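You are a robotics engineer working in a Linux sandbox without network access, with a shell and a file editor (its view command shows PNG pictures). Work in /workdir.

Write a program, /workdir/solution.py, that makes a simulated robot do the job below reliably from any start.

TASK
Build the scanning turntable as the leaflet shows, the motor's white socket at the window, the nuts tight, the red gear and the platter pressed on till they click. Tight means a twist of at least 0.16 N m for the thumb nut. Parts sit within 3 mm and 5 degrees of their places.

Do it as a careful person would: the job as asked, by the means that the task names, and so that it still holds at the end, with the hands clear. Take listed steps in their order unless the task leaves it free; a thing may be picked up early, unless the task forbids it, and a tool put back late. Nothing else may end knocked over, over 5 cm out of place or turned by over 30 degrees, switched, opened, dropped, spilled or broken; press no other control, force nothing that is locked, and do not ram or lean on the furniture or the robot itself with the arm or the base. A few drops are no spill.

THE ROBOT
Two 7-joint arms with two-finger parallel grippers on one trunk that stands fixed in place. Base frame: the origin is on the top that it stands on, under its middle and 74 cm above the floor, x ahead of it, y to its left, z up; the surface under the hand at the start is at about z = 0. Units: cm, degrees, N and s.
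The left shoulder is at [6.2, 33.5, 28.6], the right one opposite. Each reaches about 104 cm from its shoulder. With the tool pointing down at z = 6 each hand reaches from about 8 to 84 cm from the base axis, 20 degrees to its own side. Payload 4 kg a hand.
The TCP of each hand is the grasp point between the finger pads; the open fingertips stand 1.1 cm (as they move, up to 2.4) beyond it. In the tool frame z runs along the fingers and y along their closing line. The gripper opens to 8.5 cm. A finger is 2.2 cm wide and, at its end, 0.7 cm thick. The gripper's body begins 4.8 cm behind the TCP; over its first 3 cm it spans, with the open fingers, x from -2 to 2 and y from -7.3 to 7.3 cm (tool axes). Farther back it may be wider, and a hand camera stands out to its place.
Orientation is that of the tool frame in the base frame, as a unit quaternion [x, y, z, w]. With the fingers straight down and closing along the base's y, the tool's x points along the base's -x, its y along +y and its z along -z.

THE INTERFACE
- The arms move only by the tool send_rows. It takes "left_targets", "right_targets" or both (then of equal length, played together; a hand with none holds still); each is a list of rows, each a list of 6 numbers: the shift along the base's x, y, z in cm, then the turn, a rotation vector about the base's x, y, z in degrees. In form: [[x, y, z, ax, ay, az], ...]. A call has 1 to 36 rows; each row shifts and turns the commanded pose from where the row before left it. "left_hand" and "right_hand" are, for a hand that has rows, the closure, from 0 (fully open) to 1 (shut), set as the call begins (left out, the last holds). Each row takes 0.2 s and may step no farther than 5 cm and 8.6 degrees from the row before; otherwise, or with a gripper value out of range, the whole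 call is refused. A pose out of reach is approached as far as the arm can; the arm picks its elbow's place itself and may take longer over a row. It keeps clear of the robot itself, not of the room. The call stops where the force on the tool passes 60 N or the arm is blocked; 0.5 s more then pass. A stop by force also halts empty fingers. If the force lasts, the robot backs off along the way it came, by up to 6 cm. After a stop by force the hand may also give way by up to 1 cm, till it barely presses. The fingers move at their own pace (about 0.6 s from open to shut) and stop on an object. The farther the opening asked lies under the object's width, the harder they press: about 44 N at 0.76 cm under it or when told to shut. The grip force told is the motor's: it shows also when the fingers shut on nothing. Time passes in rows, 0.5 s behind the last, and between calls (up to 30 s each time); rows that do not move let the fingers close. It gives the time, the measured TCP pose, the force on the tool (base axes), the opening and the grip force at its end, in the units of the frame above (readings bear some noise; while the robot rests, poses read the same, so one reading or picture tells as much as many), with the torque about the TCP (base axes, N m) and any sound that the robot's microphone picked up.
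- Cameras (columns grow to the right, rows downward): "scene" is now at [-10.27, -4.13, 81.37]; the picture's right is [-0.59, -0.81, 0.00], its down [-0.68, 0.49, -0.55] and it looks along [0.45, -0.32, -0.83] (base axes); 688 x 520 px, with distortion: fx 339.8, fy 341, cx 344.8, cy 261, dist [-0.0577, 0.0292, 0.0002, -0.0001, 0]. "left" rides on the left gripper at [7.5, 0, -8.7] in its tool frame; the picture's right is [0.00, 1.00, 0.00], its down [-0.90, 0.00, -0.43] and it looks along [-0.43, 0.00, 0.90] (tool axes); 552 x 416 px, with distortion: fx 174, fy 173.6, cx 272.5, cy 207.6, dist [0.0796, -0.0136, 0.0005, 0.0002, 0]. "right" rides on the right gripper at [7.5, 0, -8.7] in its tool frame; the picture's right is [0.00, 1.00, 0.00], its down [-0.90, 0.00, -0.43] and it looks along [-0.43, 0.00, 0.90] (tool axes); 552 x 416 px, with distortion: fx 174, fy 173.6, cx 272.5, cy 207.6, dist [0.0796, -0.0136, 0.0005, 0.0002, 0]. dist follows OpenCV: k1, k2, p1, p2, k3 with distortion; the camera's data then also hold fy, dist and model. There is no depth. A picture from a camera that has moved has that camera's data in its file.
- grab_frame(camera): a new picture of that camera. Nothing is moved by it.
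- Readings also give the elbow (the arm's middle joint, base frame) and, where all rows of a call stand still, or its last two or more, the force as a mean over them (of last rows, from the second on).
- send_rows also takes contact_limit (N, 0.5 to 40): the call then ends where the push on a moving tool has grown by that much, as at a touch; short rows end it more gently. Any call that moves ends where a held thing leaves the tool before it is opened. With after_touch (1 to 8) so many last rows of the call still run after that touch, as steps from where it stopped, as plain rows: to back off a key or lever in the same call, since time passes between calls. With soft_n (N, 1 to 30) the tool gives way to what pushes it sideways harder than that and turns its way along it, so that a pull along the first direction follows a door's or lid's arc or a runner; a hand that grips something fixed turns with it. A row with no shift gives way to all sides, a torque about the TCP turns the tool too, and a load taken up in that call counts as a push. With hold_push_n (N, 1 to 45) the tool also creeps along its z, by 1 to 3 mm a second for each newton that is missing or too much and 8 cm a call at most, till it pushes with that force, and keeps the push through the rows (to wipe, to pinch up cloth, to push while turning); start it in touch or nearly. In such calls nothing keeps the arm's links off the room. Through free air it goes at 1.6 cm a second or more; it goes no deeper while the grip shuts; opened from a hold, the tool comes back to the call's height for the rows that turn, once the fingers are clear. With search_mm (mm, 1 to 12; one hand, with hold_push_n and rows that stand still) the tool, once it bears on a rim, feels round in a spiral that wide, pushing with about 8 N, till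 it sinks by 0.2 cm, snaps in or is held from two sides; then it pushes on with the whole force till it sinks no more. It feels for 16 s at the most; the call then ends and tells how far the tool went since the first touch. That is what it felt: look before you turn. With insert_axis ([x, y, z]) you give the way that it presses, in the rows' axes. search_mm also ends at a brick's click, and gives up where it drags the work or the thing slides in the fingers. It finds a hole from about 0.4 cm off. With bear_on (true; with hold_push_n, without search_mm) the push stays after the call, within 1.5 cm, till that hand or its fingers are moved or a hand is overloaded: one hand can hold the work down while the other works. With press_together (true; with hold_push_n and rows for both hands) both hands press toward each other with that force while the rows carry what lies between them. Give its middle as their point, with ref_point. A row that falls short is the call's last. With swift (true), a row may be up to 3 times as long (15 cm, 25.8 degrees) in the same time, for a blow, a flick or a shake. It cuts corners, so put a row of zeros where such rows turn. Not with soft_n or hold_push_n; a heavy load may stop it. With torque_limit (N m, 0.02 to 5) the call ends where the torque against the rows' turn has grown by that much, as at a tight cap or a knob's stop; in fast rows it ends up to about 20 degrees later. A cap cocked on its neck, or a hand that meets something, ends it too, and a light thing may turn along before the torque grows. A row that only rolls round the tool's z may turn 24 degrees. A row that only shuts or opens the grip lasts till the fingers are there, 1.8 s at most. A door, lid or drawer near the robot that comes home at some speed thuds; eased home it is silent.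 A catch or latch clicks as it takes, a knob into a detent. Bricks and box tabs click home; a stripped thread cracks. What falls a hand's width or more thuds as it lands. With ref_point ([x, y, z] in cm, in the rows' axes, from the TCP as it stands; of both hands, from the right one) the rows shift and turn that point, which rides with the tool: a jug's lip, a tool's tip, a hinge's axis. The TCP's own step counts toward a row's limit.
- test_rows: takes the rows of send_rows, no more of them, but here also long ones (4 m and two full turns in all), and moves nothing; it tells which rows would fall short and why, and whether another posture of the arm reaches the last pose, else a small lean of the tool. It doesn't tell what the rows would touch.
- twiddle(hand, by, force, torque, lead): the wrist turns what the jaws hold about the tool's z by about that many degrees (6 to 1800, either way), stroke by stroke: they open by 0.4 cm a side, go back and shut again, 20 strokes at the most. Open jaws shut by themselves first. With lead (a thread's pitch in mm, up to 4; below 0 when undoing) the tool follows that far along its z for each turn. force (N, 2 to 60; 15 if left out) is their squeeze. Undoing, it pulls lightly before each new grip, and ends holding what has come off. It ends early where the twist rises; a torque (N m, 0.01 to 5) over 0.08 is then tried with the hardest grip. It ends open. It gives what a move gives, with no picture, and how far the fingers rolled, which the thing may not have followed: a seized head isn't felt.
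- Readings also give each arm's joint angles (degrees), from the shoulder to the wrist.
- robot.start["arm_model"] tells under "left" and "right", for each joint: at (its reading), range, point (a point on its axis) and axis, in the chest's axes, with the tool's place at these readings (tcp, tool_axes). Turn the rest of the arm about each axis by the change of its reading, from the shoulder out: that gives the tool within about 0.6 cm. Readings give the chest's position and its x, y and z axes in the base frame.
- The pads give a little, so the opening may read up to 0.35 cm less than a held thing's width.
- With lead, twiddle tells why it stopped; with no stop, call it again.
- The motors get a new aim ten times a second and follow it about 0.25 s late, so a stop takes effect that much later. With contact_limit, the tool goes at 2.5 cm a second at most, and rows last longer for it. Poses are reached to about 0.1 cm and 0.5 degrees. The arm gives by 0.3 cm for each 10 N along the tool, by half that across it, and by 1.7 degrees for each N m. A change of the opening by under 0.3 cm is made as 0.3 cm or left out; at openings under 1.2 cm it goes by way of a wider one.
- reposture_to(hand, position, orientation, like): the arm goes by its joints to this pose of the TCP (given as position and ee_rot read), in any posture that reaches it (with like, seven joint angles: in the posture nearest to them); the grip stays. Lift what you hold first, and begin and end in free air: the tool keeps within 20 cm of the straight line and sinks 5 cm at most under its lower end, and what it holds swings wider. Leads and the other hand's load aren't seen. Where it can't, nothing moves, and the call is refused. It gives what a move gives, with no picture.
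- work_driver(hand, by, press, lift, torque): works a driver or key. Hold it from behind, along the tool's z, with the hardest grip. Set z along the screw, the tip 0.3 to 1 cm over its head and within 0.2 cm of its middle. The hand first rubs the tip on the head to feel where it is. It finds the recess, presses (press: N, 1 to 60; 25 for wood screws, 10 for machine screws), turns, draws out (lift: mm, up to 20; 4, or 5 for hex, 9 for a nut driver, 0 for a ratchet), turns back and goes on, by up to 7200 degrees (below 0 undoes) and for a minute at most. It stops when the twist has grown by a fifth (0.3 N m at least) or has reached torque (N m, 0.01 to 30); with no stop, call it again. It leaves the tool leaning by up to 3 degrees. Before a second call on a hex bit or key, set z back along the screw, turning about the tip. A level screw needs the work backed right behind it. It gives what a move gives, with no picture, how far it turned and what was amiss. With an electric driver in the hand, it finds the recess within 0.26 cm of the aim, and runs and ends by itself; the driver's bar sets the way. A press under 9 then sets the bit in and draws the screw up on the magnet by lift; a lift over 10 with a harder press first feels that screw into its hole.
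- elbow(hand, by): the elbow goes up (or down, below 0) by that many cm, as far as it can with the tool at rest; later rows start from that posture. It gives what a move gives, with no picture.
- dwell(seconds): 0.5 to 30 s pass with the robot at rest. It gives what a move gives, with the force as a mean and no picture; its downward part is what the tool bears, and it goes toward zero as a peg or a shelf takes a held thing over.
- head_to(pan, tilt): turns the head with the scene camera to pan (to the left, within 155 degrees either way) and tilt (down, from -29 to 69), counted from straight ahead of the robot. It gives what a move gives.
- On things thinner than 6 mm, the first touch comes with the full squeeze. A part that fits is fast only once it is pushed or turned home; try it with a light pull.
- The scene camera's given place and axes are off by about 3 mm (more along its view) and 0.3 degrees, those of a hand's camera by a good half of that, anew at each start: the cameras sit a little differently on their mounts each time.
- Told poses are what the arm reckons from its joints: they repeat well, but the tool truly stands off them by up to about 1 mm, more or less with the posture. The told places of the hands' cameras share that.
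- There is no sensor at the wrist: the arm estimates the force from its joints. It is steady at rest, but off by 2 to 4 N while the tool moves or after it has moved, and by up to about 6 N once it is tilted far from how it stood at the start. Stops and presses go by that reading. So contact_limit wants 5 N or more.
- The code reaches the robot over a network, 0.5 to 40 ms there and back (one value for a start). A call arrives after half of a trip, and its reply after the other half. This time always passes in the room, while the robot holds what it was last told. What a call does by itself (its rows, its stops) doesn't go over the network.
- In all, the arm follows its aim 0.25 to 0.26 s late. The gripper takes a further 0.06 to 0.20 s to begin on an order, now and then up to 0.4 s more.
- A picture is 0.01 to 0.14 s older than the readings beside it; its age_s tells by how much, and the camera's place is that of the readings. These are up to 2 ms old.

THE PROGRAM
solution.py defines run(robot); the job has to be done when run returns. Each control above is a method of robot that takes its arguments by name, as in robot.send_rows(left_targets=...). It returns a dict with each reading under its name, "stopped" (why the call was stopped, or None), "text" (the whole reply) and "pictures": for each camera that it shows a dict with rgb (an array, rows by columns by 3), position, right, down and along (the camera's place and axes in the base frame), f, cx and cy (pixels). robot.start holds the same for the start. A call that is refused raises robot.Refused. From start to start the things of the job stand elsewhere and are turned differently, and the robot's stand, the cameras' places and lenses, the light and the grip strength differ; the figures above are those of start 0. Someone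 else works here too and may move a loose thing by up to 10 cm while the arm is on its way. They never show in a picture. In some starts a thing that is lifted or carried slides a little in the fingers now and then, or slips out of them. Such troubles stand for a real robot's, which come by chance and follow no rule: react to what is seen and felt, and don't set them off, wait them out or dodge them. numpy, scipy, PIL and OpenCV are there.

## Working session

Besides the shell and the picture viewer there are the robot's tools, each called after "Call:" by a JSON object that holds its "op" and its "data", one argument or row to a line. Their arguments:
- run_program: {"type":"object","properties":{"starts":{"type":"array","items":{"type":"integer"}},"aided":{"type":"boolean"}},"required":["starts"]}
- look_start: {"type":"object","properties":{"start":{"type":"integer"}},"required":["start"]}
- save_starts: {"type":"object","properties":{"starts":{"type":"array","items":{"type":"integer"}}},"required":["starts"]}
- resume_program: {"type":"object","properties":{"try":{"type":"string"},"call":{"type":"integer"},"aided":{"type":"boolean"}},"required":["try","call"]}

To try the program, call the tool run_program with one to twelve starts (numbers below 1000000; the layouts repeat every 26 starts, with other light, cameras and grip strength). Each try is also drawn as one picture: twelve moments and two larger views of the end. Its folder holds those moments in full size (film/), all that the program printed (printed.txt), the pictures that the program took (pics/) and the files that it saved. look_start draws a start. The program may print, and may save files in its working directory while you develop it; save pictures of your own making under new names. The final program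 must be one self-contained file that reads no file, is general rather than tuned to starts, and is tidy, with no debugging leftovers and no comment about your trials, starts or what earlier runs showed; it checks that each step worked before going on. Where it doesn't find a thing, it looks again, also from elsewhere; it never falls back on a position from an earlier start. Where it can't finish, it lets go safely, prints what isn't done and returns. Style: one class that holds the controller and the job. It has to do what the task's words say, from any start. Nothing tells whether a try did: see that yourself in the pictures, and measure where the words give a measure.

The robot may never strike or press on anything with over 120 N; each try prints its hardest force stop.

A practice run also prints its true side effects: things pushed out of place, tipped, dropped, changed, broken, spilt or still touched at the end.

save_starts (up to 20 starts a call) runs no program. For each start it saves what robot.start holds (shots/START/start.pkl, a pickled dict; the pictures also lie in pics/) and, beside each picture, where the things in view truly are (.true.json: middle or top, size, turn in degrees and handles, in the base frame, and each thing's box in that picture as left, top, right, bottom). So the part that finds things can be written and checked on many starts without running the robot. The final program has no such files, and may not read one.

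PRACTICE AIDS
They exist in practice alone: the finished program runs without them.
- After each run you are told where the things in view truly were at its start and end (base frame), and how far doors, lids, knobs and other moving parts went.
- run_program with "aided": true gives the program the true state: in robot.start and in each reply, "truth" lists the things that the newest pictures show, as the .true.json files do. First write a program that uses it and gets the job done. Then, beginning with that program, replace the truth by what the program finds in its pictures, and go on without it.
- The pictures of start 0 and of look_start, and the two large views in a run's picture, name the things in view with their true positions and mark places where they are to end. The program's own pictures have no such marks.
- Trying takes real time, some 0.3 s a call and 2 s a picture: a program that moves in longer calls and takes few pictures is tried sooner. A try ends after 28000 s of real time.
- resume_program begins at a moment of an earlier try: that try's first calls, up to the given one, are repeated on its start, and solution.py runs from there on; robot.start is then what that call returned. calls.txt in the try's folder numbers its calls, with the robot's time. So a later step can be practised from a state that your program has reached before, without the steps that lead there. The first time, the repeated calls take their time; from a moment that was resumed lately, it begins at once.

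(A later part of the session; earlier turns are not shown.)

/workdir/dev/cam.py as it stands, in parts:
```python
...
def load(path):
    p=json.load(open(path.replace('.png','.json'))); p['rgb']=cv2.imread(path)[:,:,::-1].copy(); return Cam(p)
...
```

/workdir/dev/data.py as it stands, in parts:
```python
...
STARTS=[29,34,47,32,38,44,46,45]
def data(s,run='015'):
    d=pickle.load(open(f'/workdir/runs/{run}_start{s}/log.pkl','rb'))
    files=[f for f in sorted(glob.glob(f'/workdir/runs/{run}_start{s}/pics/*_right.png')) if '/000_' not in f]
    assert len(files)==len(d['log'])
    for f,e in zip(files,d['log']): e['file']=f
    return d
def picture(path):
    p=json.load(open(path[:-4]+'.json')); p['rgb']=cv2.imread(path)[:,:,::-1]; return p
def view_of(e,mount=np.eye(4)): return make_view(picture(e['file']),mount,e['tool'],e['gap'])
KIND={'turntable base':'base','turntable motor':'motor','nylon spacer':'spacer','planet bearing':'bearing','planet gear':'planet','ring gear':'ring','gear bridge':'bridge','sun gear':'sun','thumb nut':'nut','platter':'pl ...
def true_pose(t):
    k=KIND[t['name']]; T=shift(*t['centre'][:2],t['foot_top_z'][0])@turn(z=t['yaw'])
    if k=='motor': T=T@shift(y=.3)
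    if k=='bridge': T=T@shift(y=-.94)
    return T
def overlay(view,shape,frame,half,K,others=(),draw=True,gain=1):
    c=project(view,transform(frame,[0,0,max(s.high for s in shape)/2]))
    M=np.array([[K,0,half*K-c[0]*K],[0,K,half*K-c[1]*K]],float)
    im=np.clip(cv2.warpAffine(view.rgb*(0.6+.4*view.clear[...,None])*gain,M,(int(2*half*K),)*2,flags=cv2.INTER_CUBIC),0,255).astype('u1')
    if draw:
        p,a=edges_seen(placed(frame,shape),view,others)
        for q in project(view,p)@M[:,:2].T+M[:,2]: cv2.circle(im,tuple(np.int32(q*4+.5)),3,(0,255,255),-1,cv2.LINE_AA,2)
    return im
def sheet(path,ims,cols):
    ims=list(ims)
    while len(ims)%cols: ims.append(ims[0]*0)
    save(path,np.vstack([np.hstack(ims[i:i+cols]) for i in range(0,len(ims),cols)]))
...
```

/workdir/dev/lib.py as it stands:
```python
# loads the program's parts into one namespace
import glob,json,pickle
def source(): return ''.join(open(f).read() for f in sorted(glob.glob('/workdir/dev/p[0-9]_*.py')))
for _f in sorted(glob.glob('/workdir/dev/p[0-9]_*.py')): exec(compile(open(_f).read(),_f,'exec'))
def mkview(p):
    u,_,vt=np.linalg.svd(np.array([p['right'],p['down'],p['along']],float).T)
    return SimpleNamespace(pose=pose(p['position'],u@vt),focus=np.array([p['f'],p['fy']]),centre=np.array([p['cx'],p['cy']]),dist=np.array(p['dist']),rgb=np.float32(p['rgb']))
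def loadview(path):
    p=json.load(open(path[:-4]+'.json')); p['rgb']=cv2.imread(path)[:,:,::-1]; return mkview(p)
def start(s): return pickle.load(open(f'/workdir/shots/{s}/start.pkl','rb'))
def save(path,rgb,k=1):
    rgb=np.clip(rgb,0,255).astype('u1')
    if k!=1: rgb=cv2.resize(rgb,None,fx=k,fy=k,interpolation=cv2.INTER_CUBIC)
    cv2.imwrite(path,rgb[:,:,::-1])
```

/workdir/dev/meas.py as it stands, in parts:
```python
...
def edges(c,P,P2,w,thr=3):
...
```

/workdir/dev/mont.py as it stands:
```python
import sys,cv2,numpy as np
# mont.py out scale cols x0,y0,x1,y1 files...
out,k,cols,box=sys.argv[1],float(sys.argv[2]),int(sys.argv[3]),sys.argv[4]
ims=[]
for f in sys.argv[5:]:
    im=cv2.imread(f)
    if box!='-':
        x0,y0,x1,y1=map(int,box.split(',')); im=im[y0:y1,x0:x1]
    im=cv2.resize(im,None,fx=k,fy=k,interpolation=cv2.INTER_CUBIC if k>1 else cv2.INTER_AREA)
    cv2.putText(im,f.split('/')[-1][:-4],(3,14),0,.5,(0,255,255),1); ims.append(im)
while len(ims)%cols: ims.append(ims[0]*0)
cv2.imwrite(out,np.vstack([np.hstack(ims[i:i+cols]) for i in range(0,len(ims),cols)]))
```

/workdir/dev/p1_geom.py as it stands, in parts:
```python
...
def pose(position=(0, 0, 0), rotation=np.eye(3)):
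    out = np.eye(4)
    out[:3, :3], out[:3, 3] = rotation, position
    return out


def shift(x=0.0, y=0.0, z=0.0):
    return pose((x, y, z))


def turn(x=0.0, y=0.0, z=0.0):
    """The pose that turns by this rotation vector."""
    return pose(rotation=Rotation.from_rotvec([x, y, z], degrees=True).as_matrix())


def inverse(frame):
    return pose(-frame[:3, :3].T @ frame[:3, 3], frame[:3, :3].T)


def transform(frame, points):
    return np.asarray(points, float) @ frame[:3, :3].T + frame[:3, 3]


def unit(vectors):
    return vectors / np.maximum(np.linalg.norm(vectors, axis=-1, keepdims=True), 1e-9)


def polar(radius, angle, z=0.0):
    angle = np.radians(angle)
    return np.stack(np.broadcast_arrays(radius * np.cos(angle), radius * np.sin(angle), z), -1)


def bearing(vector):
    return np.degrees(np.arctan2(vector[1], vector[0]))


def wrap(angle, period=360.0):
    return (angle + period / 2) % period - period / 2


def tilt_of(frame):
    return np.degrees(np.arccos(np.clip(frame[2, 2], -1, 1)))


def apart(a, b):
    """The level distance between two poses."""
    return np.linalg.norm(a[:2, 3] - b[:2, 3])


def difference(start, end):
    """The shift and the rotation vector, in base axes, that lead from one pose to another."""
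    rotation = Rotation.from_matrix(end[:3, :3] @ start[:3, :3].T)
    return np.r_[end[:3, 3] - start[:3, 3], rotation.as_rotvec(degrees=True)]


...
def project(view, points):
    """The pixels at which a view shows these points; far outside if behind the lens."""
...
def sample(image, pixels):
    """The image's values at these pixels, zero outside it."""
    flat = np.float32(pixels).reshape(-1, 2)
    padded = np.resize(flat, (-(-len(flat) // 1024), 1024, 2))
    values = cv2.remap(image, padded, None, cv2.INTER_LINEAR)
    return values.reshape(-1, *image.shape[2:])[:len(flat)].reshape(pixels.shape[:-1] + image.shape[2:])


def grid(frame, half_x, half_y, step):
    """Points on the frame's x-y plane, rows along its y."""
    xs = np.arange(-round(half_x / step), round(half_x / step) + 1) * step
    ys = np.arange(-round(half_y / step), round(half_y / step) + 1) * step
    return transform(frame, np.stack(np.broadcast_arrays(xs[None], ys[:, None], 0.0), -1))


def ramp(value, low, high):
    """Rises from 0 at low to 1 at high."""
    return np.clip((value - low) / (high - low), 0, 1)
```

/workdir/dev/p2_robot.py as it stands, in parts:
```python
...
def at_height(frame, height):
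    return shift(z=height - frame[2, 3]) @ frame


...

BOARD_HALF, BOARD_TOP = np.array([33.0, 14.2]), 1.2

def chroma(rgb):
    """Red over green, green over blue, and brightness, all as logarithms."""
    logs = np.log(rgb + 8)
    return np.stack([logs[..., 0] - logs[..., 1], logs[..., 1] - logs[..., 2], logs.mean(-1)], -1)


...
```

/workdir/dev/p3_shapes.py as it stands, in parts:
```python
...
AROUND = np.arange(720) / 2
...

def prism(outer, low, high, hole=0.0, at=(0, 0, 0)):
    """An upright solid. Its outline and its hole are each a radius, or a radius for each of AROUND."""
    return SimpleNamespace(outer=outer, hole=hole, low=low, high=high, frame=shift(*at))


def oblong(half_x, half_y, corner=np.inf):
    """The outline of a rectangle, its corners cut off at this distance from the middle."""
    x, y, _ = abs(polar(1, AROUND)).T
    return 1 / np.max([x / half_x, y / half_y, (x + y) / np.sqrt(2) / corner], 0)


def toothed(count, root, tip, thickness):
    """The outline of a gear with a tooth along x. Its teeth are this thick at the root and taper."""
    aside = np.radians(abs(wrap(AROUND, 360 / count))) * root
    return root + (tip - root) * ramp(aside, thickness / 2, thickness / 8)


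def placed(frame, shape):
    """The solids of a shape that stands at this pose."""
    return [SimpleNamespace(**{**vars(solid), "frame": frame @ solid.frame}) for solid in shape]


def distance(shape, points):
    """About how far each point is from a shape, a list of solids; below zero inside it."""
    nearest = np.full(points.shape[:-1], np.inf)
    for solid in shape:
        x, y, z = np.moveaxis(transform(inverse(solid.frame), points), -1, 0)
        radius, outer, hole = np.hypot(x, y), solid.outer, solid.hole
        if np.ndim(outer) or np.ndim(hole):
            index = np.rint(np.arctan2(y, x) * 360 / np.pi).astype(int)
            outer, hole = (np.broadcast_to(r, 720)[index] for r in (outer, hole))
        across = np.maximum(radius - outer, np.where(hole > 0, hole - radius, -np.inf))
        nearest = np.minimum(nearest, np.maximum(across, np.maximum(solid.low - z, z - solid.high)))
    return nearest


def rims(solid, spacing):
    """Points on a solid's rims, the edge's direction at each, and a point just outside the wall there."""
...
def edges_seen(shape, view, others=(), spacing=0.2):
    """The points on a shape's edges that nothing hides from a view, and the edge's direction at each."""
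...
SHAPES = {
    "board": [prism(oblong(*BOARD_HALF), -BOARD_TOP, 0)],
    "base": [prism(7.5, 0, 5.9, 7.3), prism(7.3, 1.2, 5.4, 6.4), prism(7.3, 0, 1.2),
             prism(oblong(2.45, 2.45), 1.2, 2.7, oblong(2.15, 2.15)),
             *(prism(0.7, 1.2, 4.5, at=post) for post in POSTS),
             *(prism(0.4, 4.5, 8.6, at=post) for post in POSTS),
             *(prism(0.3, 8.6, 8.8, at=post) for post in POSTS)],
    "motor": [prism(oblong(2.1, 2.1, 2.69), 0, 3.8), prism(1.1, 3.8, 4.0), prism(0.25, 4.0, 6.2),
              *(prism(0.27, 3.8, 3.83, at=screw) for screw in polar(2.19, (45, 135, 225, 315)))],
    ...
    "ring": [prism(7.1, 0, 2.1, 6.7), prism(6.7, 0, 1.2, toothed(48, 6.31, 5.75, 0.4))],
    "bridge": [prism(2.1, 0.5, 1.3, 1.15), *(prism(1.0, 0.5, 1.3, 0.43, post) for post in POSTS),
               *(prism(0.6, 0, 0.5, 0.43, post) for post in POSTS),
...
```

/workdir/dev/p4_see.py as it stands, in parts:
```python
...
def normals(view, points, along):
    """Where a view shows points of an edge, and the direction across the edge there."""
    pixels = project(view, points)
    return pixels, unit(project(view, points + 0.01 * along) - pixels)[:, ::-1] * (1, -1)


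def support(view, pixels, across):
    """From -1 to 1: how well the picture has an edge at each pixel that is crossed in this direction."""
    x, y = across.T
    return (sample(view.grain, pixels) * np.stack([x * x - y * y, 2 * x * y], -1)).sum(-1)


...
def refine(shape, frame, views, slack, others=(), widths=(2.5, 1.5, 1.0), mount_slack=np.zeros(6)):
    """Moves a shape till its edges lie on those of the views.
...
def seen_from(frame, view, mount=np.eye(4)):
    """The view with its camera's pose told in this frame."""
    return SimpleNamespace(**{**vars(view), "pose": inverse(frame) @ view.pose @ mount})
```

```bash
cd /workdir/dev; python3 - <<'E'
s=open('p3_shapes.py').read()
a=s.index('def toothed'); b=s.index('def placed')
s=s[:a]+s[b:]
s=s.replace('''def prism(outer, low, high, hole=0.0, at=(0, 0, 0)):
    """An upright solid. Its outline and its hole are each a radius, or a radius for each of AROUND."""
    return SimpleNamespace(outer=outer, hole=hole, low=low, high=high, frame=shift(*at))
''','''def prism(outer, low, high, hole=0.0, at=(0, 0, 0), crisp=True):
    """An upright solid. Its outline and its hole are each a radius, or a radius for each of AROUND.

    One that isn't crisp, such as a row of teeth, takes up room but shows no edges.
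    """
    return SimpleNamespace(outer=outer, hole=hole, low=low, high=high, frame=shift(*at), crisp=crisp)
''')
s=s.replace('''    for solid in shape:
        local_eye''','''    for solid in (solid for solid in shape if solid.crisp):
        local_eye''')
a=s.index('    "motor": [prism'); b=s.index('    "bridge"')
s=s[:a]+'''    "motor": [prism(oblong(2.11, 2.11, 2.71), 0, 3.8), prism(1.1, 3.8, 4.0), prism(0.25, 4.0, 6.2),
              *(prism(0.2, 3.8, 3.83, at=screw) for screw in polar(2.19, (45, 135, 225, 315)))],
    "sun": [prism(1.75, 0, 1.3, 0.25, crisp=False), prism(1.19, 1.3, 1.45, 0.25), prism(0.8, 1.45, 2.7, 0.25)],
    "spacer": [prism(0.7, 0, 1.0, 0.42)],
    "bearing": [prism(1.1, 0, 0.7, 0.92), prism(0.92, 0.03, 0.67, 0.6), prism(0.6, 0, 0.7, 0.41)],
    "planet": [prism(2.5, 0, 1.1, 1.94, crisp=False), prism(1.94, 0, 0.7, 1.1), prism(1.94, 0.7, 1.2, 0.76)],
    "ring": [prism(7.1, 0, 2.1, 6.75), prism(6.75, 0, 1.2, 6.35), prism(6.35, 0, 1.1, 5.75, crisp=False)],
'''+s[b:]
open('p3_shapes.py','w').write(s)
E
cat > t4.py <<'E'
from data import *
np.set_printoptions(linewidth=200,suppress=True)
mounts=pickle.load(open('mounts.pkl','rb')); fits=pickle.load(open('fits.pkl','rb'))
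R={'planet':(1.4,1.2),'sun':(.55,2.7),'ring':(6.7,1.5),'motor':(1.6,3.8),'nut':(.85,1.4),'spacer':(.56,1),'bearing':(.76,.7),'bridge':(1.6,1.3),'base':(6.9,5.4)}
out={}
for s in STARTS:
    d=data(s); vs=[view_of(e,mounts[s]) for e in d['log'][:5]]
    B=d['board']
    for w in((6,4,2),(3,2,1.5)): B,sc,_=refine(SHAPES['board'],B,vs,[1,1,0,0,0,2],widths=w)
    print(s,'board',difference(d['board'],B).round(2),round(sc,2),B[:2,3].round(2),round(bearing(B[:3,0]),2),'base',transform(inverse(B),[x for x in d['things'] if x['name']=='turntable base'][0]['centre']).round(1),[transform(inverse(B),x['centre'])[:2].round(1).tolist() for x in d['things'] if x['name']=='nylon spacer'])
    P=[(k,F) for ss,k,F,a,b in fits if ss==s]+[('base',true_pose(x)) for x in d['things'] if x['name']=='turntable base']
    for v in vs:
        px=project(v,grid(B,32,13,1)).reshape(-1,2); c=sample(v.rgb,px)[sample(v.clear,px)>.99]
        ch=chroma(c); wood=np.median(ch,0); out.setdefault('wood',[]).append(wood)
        ok=(abs(ch-wood)[:,:2]<.15).all(1); out.setdefault('woodpx',[]).extend((ch-wood)[ok][::10])
        px=project(v,grid(B@shift(40,0,-1.2),4,8,2)).reshape(-1,2); c=sample(v.rgb,px)[sample(v.clear,px)>.99]
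        if len(c)>20: out.setdefault('table',[]).append(np.median(chroma(c),0)-wood)
        for k,F in P:
            px=project(v,transform(F,polar(R[k][0],np.arange(0,360,20),R[k][1])))
            if sample(v.clear,px).min()>.99: out.setdefault(k,[]).append(np.median(chroma(sample(v.rgb,px)),0)-wood)
for k,x in out.items(): print(k,len(x),*np.percentile(x,[2,15,50,85,98],axis=0).T.round(2))
E
time python3 t4.py
```

```text
29 board [ 0.02 -0.32  0.    0.    0.    0.47] 0.52 [ 45.02 -19.82] -1.53 base [0.2 2.1 5.6] [[12.7, -9.8], [12.7, -5.0], [12.7, -0.2]]
34 board [ 0.3  -0.25  0.    0.    0.    0.08] 0.36 [ 45.3  -19.25] 0.08 base [-0.4  7.7  5.6] [[12.2, -9.9], [12.2, -5.1], [12.2, -0.3]]
47 board [-0.28 -0.28  0.    0.    0.    0.19] 0.53 [ 44.72 -19.28] 0.19 base [0.3 2.2 5.6] [[12.7, -9.9], [12.8, -5.1], [12.8, -0.3]]
32 board [ 0.1  -0.12  0.    0.    0.    0.12] 0.4 [ 44.6  -19.12] 0.12 base [0.4 2.  5.6] [[12.9, -10.0], [12.9, -5.2], [12.9, -0.4]]
38 board [-0.32 -0.15  0.    0.    0.   -1.08] 0.47 [38.18 -4.65] 136.92 base [-0.3  2.2  5.6] [[12.1, -9.8], [12.2, -5.0], [12.2, -0.2]]
44 board [ 0.2  -0.15  0.    0.    0.    0.05] 0.46 [44.2   0.35] 90.05 base [-0.3  2.1  5.6] [[12.1, -9.9], [12.1, -5.1], [12.1, -0.3]]
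46 board [0.09 0.22 0.   0.   0.   0.89] 0.4 [38.09 -3.78] 134.89 base [-0.4  2.2  5.6] [[12.1, -9.8], [12.1, -5.0], [12.1, -0.2]]
45 board [-0.13 -0.25  0.    0.    0.    0.02] 0.41 [ 45.37 -19.25] 0.02 base [0.  6.6 5.6] [[12.1, -9.9], [12.1, -5.1], [12.1, -0.3]]
wood 40 [0.06 0.06 0.1  0.12 0.13] [0.13 0.16 0.21 0.24 0.26] [4.66 4.83 4.91 4.99 5.09]
woodpx 3527 [-0.04 -0.01  0.01  0.02  0.05] [-0.12 -0.01  0.01  0.05  0.11] [-0.96 -0.19  0.05  0.16  0.3 ]
motor 31 [-0.1  -0.1  -0.09 -0.08 -0.08] [-0.22 -0.22 -0.2  -0.2  -0.19] [-0.24 -0.09 -0.01  0.05  0.13]
sun 36 [0.52 0.64 0.79 0.84 0.93] [-0.19 -0.17 -0.15 -0.12 -0.1 ] [-0.57 -0.49 -0.41 -0.27 -0.23]
nut 41 [0.13 0.14 0.16 0.18 0.21] [0.74 0.77 0.83 0.88 0.94] [-0.88 -0.77 -0.65 -0.58 -0.5 ]
spacer 32 [-0.08 -0.07 -0.07 -0.06 -0.05] [-0.18 -0.17 -0.16 -0.14 -0.13] [0.05 0.12 0.22 0.29 0.33]
ring 23 [-0.77 -0.76 -0.69 -0.62 -0.6 ] [-0.82 -0.79 -0.77 -0.73 -0.67] [-0.79 -0.76 -0.61 -0.46 -0.39]
bridge 20 [-0.8  -0.76 -0.56 -0.38 -0.32] [0.04 0.07 0.25 0.41 0.44] [-0.45 -0.43 -0.26  0.01  0.12]
bearing 30 [0.07 0.29 0.47 0.59 0.62] [-0.18 -0.17 -0.14 -0.12 -0.09] [-0.86 -0.71 -0.61 -0.47 -0.08]
base 9 [-0.11 -0.1  -0.09 -0.08 -0.07] [-0.28 -0.26 -0.24 -0.22 -0.22] [-0.78 -0.73 -0.63 -0.52 -0.46]
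table 20 [-0.24 -0.22 -0.2  -0.18 -0.17] [-0.15 -0.15 -0.14 -0.13 -0.12] [-0.16 -0.15 -0.05  0.02  0.1 ]
planet 50 [-0.    0.01  0.03  0.04  0.05] [0.16 0.31 0.76 1.05 1.14] [-0.42 -0.3  -0.16  0.03  0.2 ]
real	0m2.303s
user	0m2.241s
sys	0m0.145s
```

```bash
cd /workdir/dev; cat > t5.py <<'E'
from data import *
mounts=pickle.load(open('mounts.pkl','rb'))
D=[]
for s in STARTS:
    d=data(s); vs=[view_of(e,mounts[s]) for e in d['log'][:9]]
    b=[x for x in d['things'] if x['name']=='turntable base'][0]
    B=d['board']
    for w in((6,4,2),(3,2,1.5)): B,sc,_=refine(SHAPES['board'],B,vs,[1,1,0,0,0,2],widths=w)
    out=[]
    for ax,sg in((0,-1),(0,1),(1,-1),(1,1)):
        rs=np.arange(-1.5,1.5,.05); sc=[]
        for r in rs:
            t=np.linspace(-.9,.9,120)*BOARD_HALF[1-ax]; p=np.zeros((120,3)); p[:,ax]=sg*(BOARD_HALF[ax]+r); p[:,1-ax]=t; a=np.zeros((120,3)); a[:,1-ax]=1
            w=[]
            for v in vs:
                u=seen_from(B,v); px,n=normals(u,p,a); ok=sample(u.clear,px)>.99; w.append(support(u,px,n)[ok])
            sc.append(np.concatenate(w).mean())
        out.append(sg*(BOARD_HALF[ax]+rs[np.argmax(sc)]))
    print(s,np.round(out,2),np.round([out[1]-out[0],out[3]-out[2]],2),(transform(inverse(B),b['centre'])[:2]-[np.mean(out[:2]),np.mean(out[2:])]).round(2))
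E
python3 t5.py
```

```text
29 [-34.2   33.65 -14.2   15.  ] [67.85 29.2 ] [0.5  1.72]
34 [-33.7   33.65 -14.2   14.85] [67.35 29.05] [-0.36  7.32]
47 [-33.    34.2  -14.25  14.95] [67.2 29.2] [-0.31  1.8 ]
32 [-33.    34.35 -14.2   14.95] [67.35 29.15] [-0.27  1.66]
38 [-33.75  33.6  -14.25  14.85] [67.35 29.1 ] [-0.25  1.92]
44 [-33.7   34.25 -14.25  14.9 ] [67.95 29.15] [-0.62  1.76]
46 [-34.15  33.55 -14.25  14.9 ] [67.7  29.15] [-0.08  1.88]
45 [-33.7   34.45 -14.2   14.95] [68.15 29.15] [-0.34  6.17]
```

```bash
cd /workdir/dev; sed -i 's/np.array(\[33.0, 14.2\]), 1.2/np.array([33.8, 14.55]), 1.2/' p2_robot.py
cat > p5_find.py <<'E'


# ---------------------------------------------------------------- finding parts

# Each kind's colour beside the board's wood, as ranges of chroma(); the band of its top, as two radii
# and a height, that has this colour; and the support that its edges get where it is well seen.
LOOKS = {
    "base": (((-0.17, 0.0), (-9, -0.12), (-9, -0.3)), (0.0, 7.3, 4.5), 0.5),
    "platter": (((-0.15, -0.02), (-0.4, -0.1), (-0.25, 9)), (0.0, 6.6, 2.8), 0.6),
    "ring": (((-9, -0.3), (-9, -0.4), (-9, 9)), (6.0, 7.1, 1.5), 0.55),
    "bridge": (((-9, -0.27), (-0.05, 9), (-9, 9)), (1.2, 2.1, 1.3), 0.65),
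    "motor": (((-0.15, -0.02), (-0.4, -0.1), (-0.55, 9)), (0.0, 2.3, 3.8), 0.5),
    "sun": (((0.35, 9), (-9, 0.35), (-9, 9)), (0.0, 1.6, 1.7), 0.55),
    "planet": (((-0.12, 0.11), (0.16, 9), (-9, 9)), (0.8, 2.3, 1.0), 0.55),
    "nut": (((0.08, 0.45), (0.4, 9), (-9, 9)), (0.0, 1.25, 1.0), 0.7),
    "bearing": (((-0.1, 9), (-0.4, -0.07), (-9, 9)), (0.0, 1.1, 1.4), 0.55),
    "spacer": (((-0.15, 0.0), (-0.4, -0.07), (-9, 9)), (0.0, 0.75, 1.3), 0.5),
}
COUNTS = {kind: 3 if kind in ("planet", "nut", "bearing", "spacer") else 1 for kind in LOOKS}
PEG_HEIGHTS = {"spacer": 1.6, "bearing": 2.0}
REPEATS = {"base": 120, "bridge": 120, "motor": 90}
RADII = {kind: max(np.max(solid.outer) + apart(solid.frame, np.eye(4)) for solid in shape)
         for kind, shape in SHAPES.items()}
HEIGHTS = {kind: max(solid.high for solid in shape) for kind, shape in SHAPES.items()}


def seen_on(view, points):
    """The colours that a view shows at these points, and a weight that favours a look from above."""
    pixels = project(view, points)
    steep = np.maximum(unit(view.pose[:3, 3] - points)[..., 2], 0)
    return sample(view.rgb, pixels), sample(view.clear, pixels) * steep ** 12


def wood_colour(views, board):
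    samples = [seen_on(view, grid(board, *BOARD_HALF - 1, 1.0)) for view in views]
    return np.median(np.concatenate([chroma(rgb[weight > 0.01]) for rgb, weight in samples]), 0)


def tint(kind, colour):
    """From 0 to 1: how like the kind's these colours are."""
    low, high = np.transpose(LOOKS[kind][0])
    soft = np.array([0.03, 0.05, 0.15])
    return (ramp(colour, low - soft, low + soft) * ramp(colour, high + soft, high - soft)).prod(-1)


def blobs(kind, views, wood, area, half):
    """The places in an area where the kind's colour makes a patch of its size, the clearest first."""
    inner, outer, height = LOOKS[kind][1]
    step, border = min(0.4, outer / 5), outer + 1.2
    points = grid(at_height(area, BOARD_TOP + height), half[0] + border, half[1] + border, step)
    total, weights = 0, 1e-4
    for view in views:
        rgb, weight = seen_on(view, points)
        total, weights = total + weight * tint(kind, chroma(rgb) - wood), weights + weight
    radius = np.linalg.norm(grid(np.eye(4), border, border, step), axis=-1)
    band, around = (radius >= inner) & (radius <= outer), (radius > outer + 0.4) & (radius < border)
    score = cv2.filter2D(np.float32(total / weights), -1, np.float32(band / band.sum() - around / around.sum()))
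    peaks = (score > 0.15) & (score >= cv2.dilate(score, np.ones((2 * round(outer / step) + 1,) * 2)))
    peaks &= (abs(transform(inverse(area), points)[..., :2]) <= half).all(-1)
    order = np.argsort(-score[peaks])
    return list(zip(score[peaks][order], points[peaks][order]))


def align(shape, frame, views, reach, others=()):
    """Shifts a shape level, within reach, to where its edges find most support. Gives that and the pose."""
    shifts = grid(np.eye(4), reach, reach, min(0.25, reach / 6)).reshape(-1, 3)
    total, count = np.zeros(len(shifts)), 1
    for view in views:
        points, along = edges_seen(placed(frame, shape), view, others)
        if len(points):
            points, along = (values[::len(values) // 120 + 1] for values in (points, along))
            across = normals(view, points, along)[1]
            total += support(view, project(view, shifts[:, None] + points), across).sum(1)
            count += len(points)
    return total.max() / count, shift(*shifts[total.argmax()]) @ frame


@lru_cache
def hull_points(kind):
    """Points on the rims of a kind."""
    return np.vstack([transform(solid.frame, points) for solid in SHAPES[kind] for points, *_ in rims(solid, 0.3)])


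def centre_of(kind, frame):
    return transform(frame, HEIGHTS[kind] / 2 * UP)


def lying(kind, place, attitude, floor):
    """The pose of a part that lies on a floor of this height, its middle over a place."""
    frame = shift(*place[:2]) @ attitude @ shift(z=-HEIGHTS[kind] / 2)
    return shift(z=floor - transform(frame, hull_points(kind))[:, 2].min()) @ frame


def resting_poses(kind, place, board):
    """The ways a part may lie near a place: each a pose, and its slack for refine()."""
    local = transform(inverse(board), place)[:2]
    beyond = abs(local) - BOARD_HALF
    floors = [floor for floor, there in ((BOARD_TOP, beyond.max() < 1), (0, beyond.max() > 0)) if there]
    spins = [turn(z=yaw) for yaw in range(0, REPEATS.get(kind, 1), 5 if kind == "base" else 8)]
    spin_slack = 5 * (kind in REPEATS)
    flips = (0, 180) if kind in ("nut", "planet") else (0,)
    for floor in floors + ([PEG_HEIGHTS[kind]] if kind in PEG_HEIGHTS else []):
        for attitude in (turn(x=flip) @ spin for flip in flips for spin in spins):
            yield lying(kind, place, attitude, floor), (0.5, 0.5, 0, 0, 0, spin_slack)
    if kind in ("nut", "spacer", "bearing", "planet"):
        for floor in floors:
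            for yaw in range(0, 360, 20):
                yield lying(kind, place, turn(z=yaw) @ turn(x=90), floor), (0.3, 0.02, 0.3, 2, 8, 0)
    for axis in np.flatnonzero((abs(beyond) < RADII[kind]) & (beyond[::-1] < RADII[kind])):
        outward = board[:3, axis] * np.sign(local[axis])
        for tilt in (12, 20, 28, 38) if RADII[kind] < 5 else ():
            for spin in spins:
                attitude = turn(*tilt * np.cross(UP, outward)) @ spin
                yield lying(kind, place, attitude, 0), (0.4, 0.4, 0.3, 6, 6, spin_slack)


def locate(kind, place, views, board, reach, others=()):
    """The part of this kind that best fits the views near a place, with a score that is 1 for a good fit."""
    shape, fits = SHAPES[kind], []
    starts = [(*align(shape, frame, views, reach, others), slack)
              for frame, slack in resting_poses(kind, place, board)]
    for _, frame, slack in sorted(starts, key=lambda start: -start[0])[:5]:
        for _ in range(2):
            frame, score, _ = refine(shape, frame, views, slack, others, (2.0, 1.2))
        fits.append(SimpleNamespace(kind=kind, frame=frame, score=score / LOOKS[kind][2] - 0.08 * (slack[2] > 0)))
    return max(fits, key=lambda fit: fit.score)


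def best_views(views, place, count):
    return sorted(views, key=lambda view: -seen_on(view, place)[1])[:count]


def solids(parts):
    return [solid for part in parts for solid in placed(part.frame, SHAPES[part.kind])]


def find_parts(kind, count, views, wood, board, area, half, known):
    """Up to count parts of a kind in an area, other than the known parts, the surest first."""
    found = []
    for colour, place in blobs(kind, views, wood, area, half)[:count + 6]:
        near = [part for part in known if apart(part.frame, shift(*place)) < RADII[part.kind] + RADII[kind] + 4]
        if any(part.kind not in ("ring", "bridge") and apart(part.frame, shift(*place)) < RADII[part.kind]
               for part in near + found) or (len(found) >= count and colour < 0.7 * found[count - 1].colour):
            continue
        part = locate(kind, place, best_views(views, place, 3), board, 0.8 + RADII[kind] / 8, solids(near))
        part.colour = colour
        if part.score > 0.55:
            found.append(part)
    return sorted(found, key=lambda part: -part.score - part.colour)[:count]
E
sed -i 's/    x, y = across.T$/    x, y = across.T/' p4_see.py
cat > t6.py <<'E'
from data import *
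import time
np.set_printoptions(linewidth=200,suppress=True)
mounts=pickle.load(open('mounts.pkl','rb'))
import sys
for s in [int(a) for a in sys.argv[1:]] or STARTS:
    d=data(s); vs=[view_of(e) for e in d['log'][:5]]; B=d['board']
    for w in((6,4,2),(3,2,1.5)): B,sc,_=refine(SHAPES['board'],B,vs,[1,1,0,0,0,2],widths=w)
    wood=wood_colour(vs,B); known=[]; print('==',s)
    for k in LOOKS:
        t0=time.time(); P=find_parts(k,COUNTS[k],vs,wood,B,B@shift(y=-4),np.array([42,19]),known); known+=P
        o=''
        for p in P:
            c=centre_of(k,p.frame); T=[t for t in d['things'] if KIND.get(t['name'])==k]
            t=min(T,key=lambda t:np.linalg.norm(t['centre']-c)) if T else None
            o+=f" | c{p.colour:.2f} s{p.score:.2f} d{np.linalg.norm(t['centre']-c) if t else -1:.1f} t{tilt_of(p.frame):.0f}/{t['tilt'] if t else '-'}"
        print(k,f'{time.time()-t0:.1f}s',o,'MISSING'*(len(P)<COUNTS[k]),[round(float(c),2) for c,_ in blobs(k,vs,wood,B@shift(y=-4),np.array([42,19]))[COUNTS[k]:][:3]])
E
python3 t6.py 29 47 46
```

```text
== 29
base 2.7s  | c0.68 s1.09 d0.1 t0/0  []
platter 0.1s  | c0.91 s1.24 d-1.0 t0/-  [0.48]
ring 0.1s  | c0.90 s0.93 d0.3 t0/0  []
bridge 1.4s  | c0.67 s0.92 d1.1 t0/0  []
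motor 0.5s  | c0.92 s0.97 d0.4 t0/0  [0.44, 0.43, 0.42]
sun 0.1s  | c0.81 s0.69 d0.2 t0/0  [0.23, 0.15]
planet 0.8s  | c0.96 s1.04 d0.2 t0/0 | c0.84 s1.06 d0.1 t22/22 | c0.79 s1.11 d0.1 t0/0  [0.18]
nut 1.6s  | c0.88 s0.97 d0.2 t0/0 | c0.88 s0.96 d7.2 t0/90 MISSING [0.33, 0.25, 0.16]
bearing 2.1s  | c0.87 s0.95 d0.2 t0/0 | c0.75 s1.06 d0.3 t0/0 | c0.91 s0.90 d0.2 t0/0  [0.75, 0.59, 0.58]
spacer 1.4s  | c0.95 s0.89 d0.1 t0/0 | c0.92 s0.80 d0.2 t0/0 | c0.95 s0.67 d0.2 t0/0  [0.8, 0.78, 0.66]
== 47
base 2.8s  | c0.83 s1.06 d0.1 t0/0  []
platter 0.1s  | c0.88 s1.26 d-1.0 t0/-  [0.48]
ring 0.1s  | c0.91 s0.87 d0.1 t0/0  []
bridge 1.4s  | c0.67 s0.88 d1.0 t0/0  [0.36]
motor 0.6s  | c0.91 s0.80 d0.3 t0/0  [0.46, 0.42, 0.42]
sun 0.1s  | c0.80 s0.75 d0.1 t0/0  [0.17]
planet 0.9s  | c0.96 s1.05 d0.0 t0/0 | c0.88 s1.00 d0.1 t0/0 | c0.82 s0.93 d0.1 t0/0  [0.2]
nut 1.0s  | c0.88 s0.94 d14.9 t0/180 | c0.57 s1.02 d0.2 t6/0 | c0.57 s0.76 d0.0 t180/180  [0.23, 0.22, 0.19]
bearing 2.5s  | c0.93 s0.88 d0.1 t0/0 | c0.72 s1.05 d0.1 t0/0 | c0.85 s0.92 d0.1 t0/0  [0.72, 0.56, 0.55]
spacer 1.6s  | c0.90 s0.85 d0.1 t0/0 | c0.92 s0.82 d0.1 t0/0 | c0.92 s0.64 d0.1 t0/0  [0.77, 0.74, 0.66]
== 46
base 2.6s  | c0.60 s0.82 d0.2 t0/0  []
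platter 0.1s  | c0.95 s1.00 d-1.0 t0/-  [0.17, 0.16]
ring 0.1s  | c0.87 s0.95 d0.3 t0/0  []
bridge 1.3s  | c0.72 s0.74 d1.0 t0/0  [0.4]
motor 1.4s  | c0.82 s0.55 d0.4 t0/0  [0.39, 0.34, 0.33]
sun 0.1s  | c0.16 s0.64 d32.4 t0/0  [0.16, 0.16, 0.16]
planet 0.9s  | c0.92 s0.97 d0.1 t0/0 | c0.75 s1.10 d0.4 t23/24 | c0.93 s0.87 d0.4 t0/0  []
nut 1.1s  | c0.90 s0.86 d0.2 t0/0 | c0.89 s0.87 d0.2 t0/0 | c0.88 s0.84 d8.1 t0/0  [0.27, 0.27, 0.15]
bearing 2.8s  | c0.87 s0.93 d0.3 t0/0 | c0.91 s0.86 d0.2 t0/0 MISSING [0.78, 0.63, 0.59]
spacer 1.4s  | c0.92 s0.80 d0.2 t0/0 | c0.94 s0.73 d0.3 t0/0 | c0.95 s0.67 d0.1 t0/0  [0.74, 0.73, 0.66]
```

```bash
cd /workdir/dev; sed -i 's/vs=\[view_of(e) for e in d\[.log.\]\[:5\]\]/vs=[view_of(e,mounts[s]) for e in d["log"][:5]]/' t6.py; python3 t6.py 29 46 34 | cut -c1-150; cd ..; python3 dev/mont.py v/a.png 0.9 3 - runs/015_start46/pics/*_right.png 2>/dev/null; python3 - <<'E'
import sys; sys.path.insert(0,'/workdir/dev')
from data import *
d=data(46); sheet('/workdir/v/a.png',[picture(e['file'])['rgb'][:300] for e in d['log'][:6]],3)
E
```

```text
== 29
base 3.2s  | c0.67 s1.07 d0.1 t0/0  []
platter 0.1s  | c0.92 s1.23 d-1.0 t0/-  [0.48]
ring 0.1s  | c0.88 s0.91 d0.2 t0/0  []
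bridge 1.5s  | c0.72 s0.90 d0.9 t0/0  [0.38]
motor 0.6s  | c0.90 s0.94 d0.2 t0/0  [0.43, 0.42, 0.41]
sun 0.1s  | c0.81 s0.67 d0.1 t0/0  [0.22, 0.15]
planet 1.0s  | c0.97 s1.01 d0.1 t0/0 | c0.85 s1.05 d0.2 t21/22 | c0.81 s1.07 d0.2 t0/0  [0.18]
nut 1.5s  | c0.89 s0.96 d0.1 t0/0 | c0.86 s0.95 d7.3 t0/90 MISSING [0.32, 0.23, 0.16]
bearing 2.6s  | c0.87 s0.95 d0.1 t0/0 | c0.90 s0.89 d0.1 t0/0 | c0.74 s1.04 d0.1 t0/0  [0.74, 0.57, 0.57]
spacer 1.4s  | c0.94 s0.90 d0.1 t0/0 | c0.91 s0.80 d0.1 t0/0 | c0.94 s0.68 d0.0 t0/0  [0.8, 0.78, 0.66]
== 46
base 2.7s  | c0.61 s0.96 d0.1 t0/0  []
platter 0.1s  | c0.94 s1.12 d-1.0 t0/-  [0.16, 0.16]
ring 0.1s  | c0.87 s1.00 d0.1 t0/0  []
bridge 1.4s  | c0.70 s0.80 d1.0 t0/0  []
motor 1.6s  | c0.79 s0.91 d0.3 t0/0  [0.38, 0.34, 0.33]
sun 0.1s  | c0.82 s0.60 d0.1 t0/0  [0.16, 0.16, 0.16]
planet 1.0s  | c0.93 s1.08 d0.1 t0/0 | c0.91 s1.07 d0.1 t0/0 | c0.73 s1.09 d0.2 t23/24  []
nut 1.0s  | c0.90 s1.03 d0.0 t0/0 | c0.90 s1.02 d0.1 t0/0 | c0.87 s0.92 d8.2 t0/0  [0.27, 0.27, 0.17]
bearing 2.1s  | c0.84 s1.13 d0.1 t0/0 | c0.88 s0.99 d0.1 t0/0 | c0.90 s0.86 d0.1 t0/0  [0.8, 0.63, 0.59]
spacer 1.4s  | c0.92 s0.86 d0.1 t0/0 | c0.95 s0.82 d0.1 t0/0 | c0.96 s0.69 d0.0 t0/0  [0.74, 0.73, 0.7]
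== 34
base 2.5s  | c0.59 s0.90 d0.1 t0/0  []
platter 0.1s  | c0.98 s1.20 d-1.0 t0/-  [0.48]
ring 0.1s  | c0.87 s0.96 d0.1 t0/0  []
bridge 1.2s  | c0.70 s0.83 d0.9 t0/0  [0.42, 0.37]
motor 1.7s  | c0.95 s0.91 d0.3 t0/0  [0.42, 0.34, 0.34]
sun 0.1s  | c0.80 s0.67 d0.1 t0/0  [0.17, 0.17, 0.17]
planet 0.9s  | c0.92 s1.00 d0.1 t0/0 | c0.94 s0.93 d0.1 t0/0 | c0.69 s1.03 d0.1 t22/22  []
nut 1.3s  | c0.88 s1.08 d12.3 t0/90 | c0.89 s0.96 d0.0 t0/0 | c0.64 s0.56 d0.4 t90/90  [0.29, 0.16, 0.15]
bearing 1.8s  | c0.86 s1.12 d0.1 t0/0 | c0.88 s0.94 d0.1 t0/0 | c0.91 s0.89 d0.1 t0/0  [0.86, 0.61, 0.59]
spacer 1.2s  | c0.94 s0.84 d0.0 t0/0 | c0.90 s0.83 d0.0 t0/0 | c0.95 s0.75 d0.0 t0/0  [0.76, 0.74, 0.6]
```

View /workdir/v/a.png

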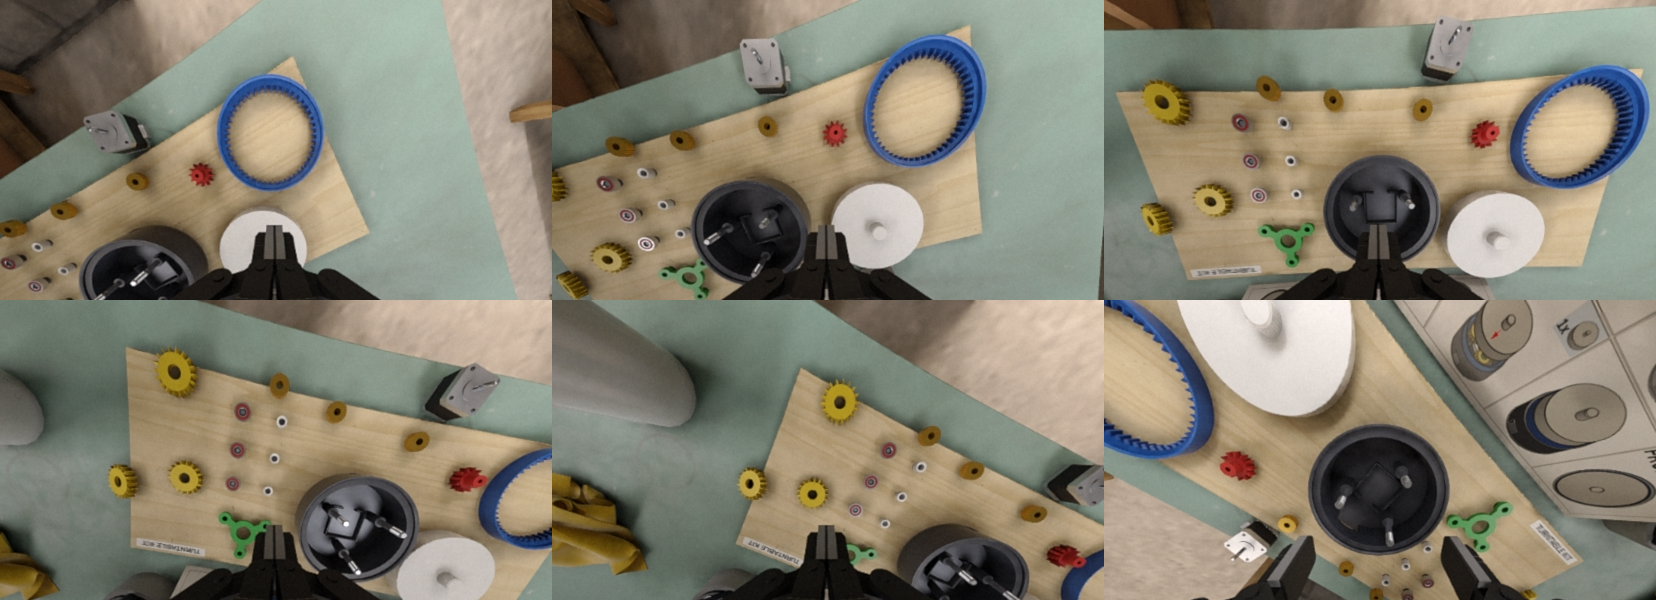

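```bash
cd /workdir/dev; python3 - <<'E'
s=open('p5_find.py').read()
s=s.replace('''        part.colour = colour
        if part.score > 0.55:
            found.append(part)
    return sorted(found, key=lambda part: -part.score - part.colour)[:count]
''','''        part.colour = colour
        if part.score > 0.4 and part.score + colour > 1.05:
            found.append(part)
    return sorted(found, key=lambda part: -part.score - part.colour)[:count]


# Each gear's teeth: their number, a circle that runs through them, and how their colour is mixed.
TEETH = {"sun": (12, 1.45, 1.1, (1, -0.7, -0.7)), "planet": (18, 2.15, 1.05, (0.4, 0.6, -1.2)),
         "ring": (48, 6.05, 1.05, (-1.2, 0, 1))}


def to_tooth(kind, frame, views, others=()):
    """A gear's pose turned about its axis till a tooth lies along its x, and how clear the teeth are."""
    count, radius, height, mix = TEETH[kind]
    angles = np.arange(0, 360, 30 / count)
    points, wave, size = transform(frame, polar(radius, angles, height)), 0, 1e-6
    others = [*others, *placed(frame, [solid for solid in SHAPES[kind] if solid.crisp])]
    for view in views:
        pixels, rays = project(view, points), unit(view.pose[:3, 3] - points)
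        seen = (distance(others, points[:, None] + rays[:, None] * RAY_STEPS).min(1) > 0)
        seen &= sample(view.clear, pixels) > 0.99
        values = sample(view.rgb, pixels) @ mix
        windows = (np.arange(len(angles))[:, None] + np.arange(12)) % len(angles)
        waves = (values * np.exp(1j * np.radians(count * angles)))[windows].sum(1)[seen[windows].all(1)]
        wave, size = wave + waves.sum(), size + abs(waves).sum()
    return frame @ turn(z=np.angle(wave, deg=True) / count), abs(wave) / size


def to_window(frame, views):
    """The base's pose turned by thirds till its square pocket fits the views, and its lead over the next best."""
    walls = [solid for solid in SHAPES["base"] if np.ndim(solid.outer) == 0]
    pocket = [solid for solid in SHAPES["base"] if np.ndim(solid.outer)]
    turns = [frame @ turn(z=yaw) for yaw in (0, 120, 240)]
    scores = [align(pocket, way, views, 0.05, placed(frame, walls))[0] for way in turns]
    return turns[np.argmax(scores)], np.diff(np.sort(scores))[-1]


def to_socket(frame, views, wood):
    """The motor's pose turned by quarters till the white socket is at its -y side, and its lead over the next best."""
    turns = [frame @ turn(z=yaw) for yaw in (0, 90, 180, 270)]
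    scores = []
    for way in turns:
        points, found = grid(way @ shift(0, -2.45, 0.9), 0.6, 0.15, 0.15).reshape(-1, 3), [0.0]
        for view in views:
            rays = points[:, None] + unit(view.pose[:3, 3] - points)[:, None] * RAY_STEPS
            pixels = project(view, points)
            seen = (distance(placed(frame, SHAPES["motor"]), rays).min(1) > 0.08) & (sample(view.clear, pixels) > 0.99)
            if seen.mean() > 0.5:
                found.append(tint("socket", chroma(sample(view.rgb, pixels[seen])) - wood).mean())
        scores.append(np.mean(found[1:] or found))
    return turns[np.argmax(scores)], np.diff(np.sort(scores))[-1]
''')
open('p5_find.py','w').write(s)
E
cat > t7.py <<'E'
from data import *
import time
np.set_printoptions(linewidth=200,suppress=True)
mounts=pickle.load(open('mounts.pkl','rb')); res={}; ims=[]
for s in STARTS:
    d=data(s); S=[view_of(e,mounts[s]) for e in d['log'][:9]]; B=d['board']
    for w in((6,4,2),(3,2,1.5)): B,sc,_=refine(SHAPES['board'],B,S[:5],[1,1,0,0,0,2],widths=w)
    wood=wood_colour(S[:5],B)
    t=[x for x in d['things'] if x['name']=='turntable base'][0]
    p=find_parts('base',1,S[5:],wood,B,true_pose(t),np.array([3,3]),[])[0]; F,lead=to_window(p.frame,S[5:])
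    res.setdefault('base',[]).append(f"{s}: c{p.colour:.2f} s{p.score:.2f} yaw{wrap(bearing(F[:3,0])-t['yaw']):.1f} lead{lead:.2f}")
    L=[e for e in d['log'] if e['tag']=='look']
    for a,b in zip(L[::2],L[1::2]):
        t=a['part']; k=KIND[t['name']]; vs=[view_of(e,mounts[s]) for e in (a,b)]
        P=find_parts(k,1,vs,wood,B,shift(*t['centre']),np.array([2,2]),[])
        if not P: res.setdefault(k,[]).append(f'{s}: NONE tilt {t["tilt"]}'); continue
        p=P[0]; o=f"{s}: c{p.colour:.2f} s{p.score:.2f} d{np.linalg.norm(centre_of(k,p.frame)-t['centre']):.2f} t{tilt_of(p.frame):.0f}/{t['tilt']}"
        if k in TEETH and t['tilt']<2:
            F,q=to_tooth(k,p.frame,vs); o+=f" ph{wrap(bearing(F[:3,0])-t['yaw'],360/TEETH[k][0]):.1f} q{q:.2f}"
        if k=='motor':
            T=true_pose(t)
            for v in (vs[0],vs[1],S[1]): ims.append(overlay(v,SHAPES[k],p.frame,40,3,draw=0,gain=1.2))
        res.setdefault(k,[]).append(o)
for k,v in res.items(): print(k,' | '.join(v))
sheet('/workdir/v/a.png',ims,6)
E
time python3 t7.py
```

```text
base 29: c0.72 s1.10 yaw0.4 lead0.21 | 34: c0.76 s1.02 yaw0.3 lead0.31 | 47: c0.79 s1.18 yaw0.2 lead0.25 | 32: c0.77 s1.15 yaw0.0 lead0.24 | 38: c0.74 s1.06 yaw-0.3 lead0.24 | 44: c0.78 s1.13 yaw-0.1 lead0.21 | 46: c0.76 s1.06 yaw-0.1 lead0.19 | 45: c0.74 s1.05 yaw-0.1 lead0.25
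ring 29: c0.94 s1.00 d0.14 t0/0 ph0.4 q0.87 | 34: c0.97 s1.02 d0.09 t0/0 ph0.1 q0.92 | 47: c0.95 s1.07 d0.09 t0/0 ph0.3 q0.96 | 32: c0.92 s0.95 d0.18 t0/0 ph0.1 q0.94 | 38: c0.93 s1.06 d0.11 t0/0 ph-0.0 q0.93 | 44: c0.94 s1.04 d0.05 t0/0 ph0.1 q0.79 | 46: c0.95 s1.08 d0.07 t0/0 ph-0.0 q0.91 | 45: c0.97 s1.08 d0.08 t0/0 ph0.0 q0.97
motor 29: c0.96 s1.16 d0.28 t0/0 | 34: c0.96 s1.26 d0.28 t0/0 | 47: c0.96 s1.19 d0.29 t0/0 | 32: c0.98 s1.17 d0.46 t0/0 | 38: c0.90 s1.20 d0.30 t0/0 | 44: c0.83 s1.13 d0.26 t0/0 | 46: c0.82 s1.19 d0.30 t0/0 | 45: c0.96 s1.26 d0.30 t0/0
sun 29: c0.87 s0.45 d0.09 t0/0 ph0.5 q0.97 | 34: c0.84 s0.42 d0.11 t0/0 ph0.0 q0.98 | 47: c0.85 s0.52 d0.06 t0/0 ph0.3 q0.92 | 32: c0.82 s0.50 d0.11 t0/0 ph0.1 q0.95 | 38: c0.80 s0.44 d0.08 t0/0 ph0.2 q0.95 | 44: c0.84 s0.54 d0.08 t0/0 ph0.1 q0.98 | 46: NONE tilt 0 | 45: c0.84 s0.48 d0.07 t0/0 ph-0.0 q0.99
nut 29: c0.81 s1.06 d0.04 t0/0 | 29: NONE tilt 90 | 34: c0.72 s1.07 d0.08 t0/0 | 34: NONE tilt 90 | 47: c0.66 s1.12 d0.02 t0/0 | 47: c0.65 s1.15 d0.02 t0/180 | 32: c0.54 s1.07 d0.14 t0/0 | 32: c0.56 s0.93 d0.93 t0/28 | 38: c0.62 s1.06 d0.07 t0/0 | 38: c0.51 s0.83 d0.09 t29/28 | 44: c0.86 s1.15 d0.04 t0/0 | 44: c0.85 s1.09 d0.05 t0/0 | 46: c0.74 s1.06 d0.02 t0/0 | 46: c0.82 s1.05 d0.10 t0/0 | 45: c0.55 s0.96 d0.94 t0/27 | 45: c0.55 s0.96 d0.97 t0/28
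spacer 29: c0.94 s1.10 d0.05 t0/0 | 34: c0.93 s1.17 d0.08 t0/0 | 47: c0.93 s1.12 d0.05 t0/0 | 32: c0.94 s1.07 d0.09 t0/0 | 38: c0.93 s1.15 d0.13 t0/0 | 44: c0.90 s1.14 d0.07 t0/0 | 46: c0.93 s1.19 d0.09 t0/0 | 45: c0.93 s1.10 d0.02 t0/0
bridge 29: c0.70 s1.08 d1.00 t0/0 | 34: c0.77 s1.06 d0.87 t0/0 | 47: c0.74 s1.11 d0.94 t0/0 | 32: c0.75 s1.06 d0.81 t0/0 | 38: c0.73 s1.10 d0.99 t0/0 | 44: c0.74 s1.10 d0.94 t0/0 | 46: c0.72 s1.08 d0.96 t0/0 | 45: c0.76 s1.10 d0.87 t0/0
bearing 29: c0.85 s1.12 d0.06 t0/0 | 34: c0.87 s1.13 d0.10 t0/0 | 47: c0.83 s1.13 d0.06 t0/0 | 32: c0.86 s1.17 d0.08 t0/0 | 38: c0.88 s1.17 d0.09 t0/0 | 44: c0.84 s1.15 d0.08 t0/0 | 46: c0.88 s1.20 d0.06 t0/0 | 45: c0.87 s1.19 d0.05 t0/0
planet 29: c0.96 s1.10 d0.08 t0/0 ph0.5 q0.98 | 29: c0.94 s1.19 d0.08 t0/0 ph-0.2 q0.96 | 29: c0.93 s1.13 d0.08 t22/22 | 34: c0.93 s1.13 d0.12 t0/0 ph-0.1 q0.91 | 34: c0.92 s0.96 d0.14 t0/0 ph0.2 q0.86 | 34: c0.88 s1.07 d0.76 t26/22 | 47: c0.94 s1.15 d0.03 t0/0 ph0.7 q0.94 | 47: c0.96 s1.04 d0.03 t0/0 ph0.3 q0.96 | 47: c0.95 s1.09 d0.01 t0/0 ph0.6 q0.97 | 32: c0.97 s1.19 d0.08 t0/0 ph0.3 q0.95 | 32: c0.97 s1.17 d0.10 t0/0 ph0.1 q0.91 | 32: c0.96 s1.05 d0.04 t21/21 | 38: c0.95 s1.13 d0.08 t0/0 ph0.1 q0.85 | 38: c0.97 s1.14 d0.10 t0/0 ph0.2 q0.96 | 38: c0.95 s1.16 d0.07 t0/0 ph0.3 q0.94 | 44: c0.95 s1.09 d0.10 t0/0 ph-0.2 q0.97 | 44: c0.95 s1.02 d0.10 t0/0 ph0.6 q0.94 | 44: c0.90 s1.20 d0.08 t26/27 | 46: c0.97 s1.11 d0.01 t0/0 ph0.3 q0.93 | 46: c0.94 s1.16 d0.06 t0/0 ph0.1 q0.94 | 46: c0.86 s1.22 d0.22 t24/24 | 45: c0.97 s1.11 d0.03 t0/0 ph0.3 q0.85 | 45: c0.96 s1.17 d0.05 t0/0 ph-0.1 q0.93 | 45: c0.90 s1.21 d0.08 t24/25
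real	0m58.302s
user	0m57.640s
sys	0m0.317s
```

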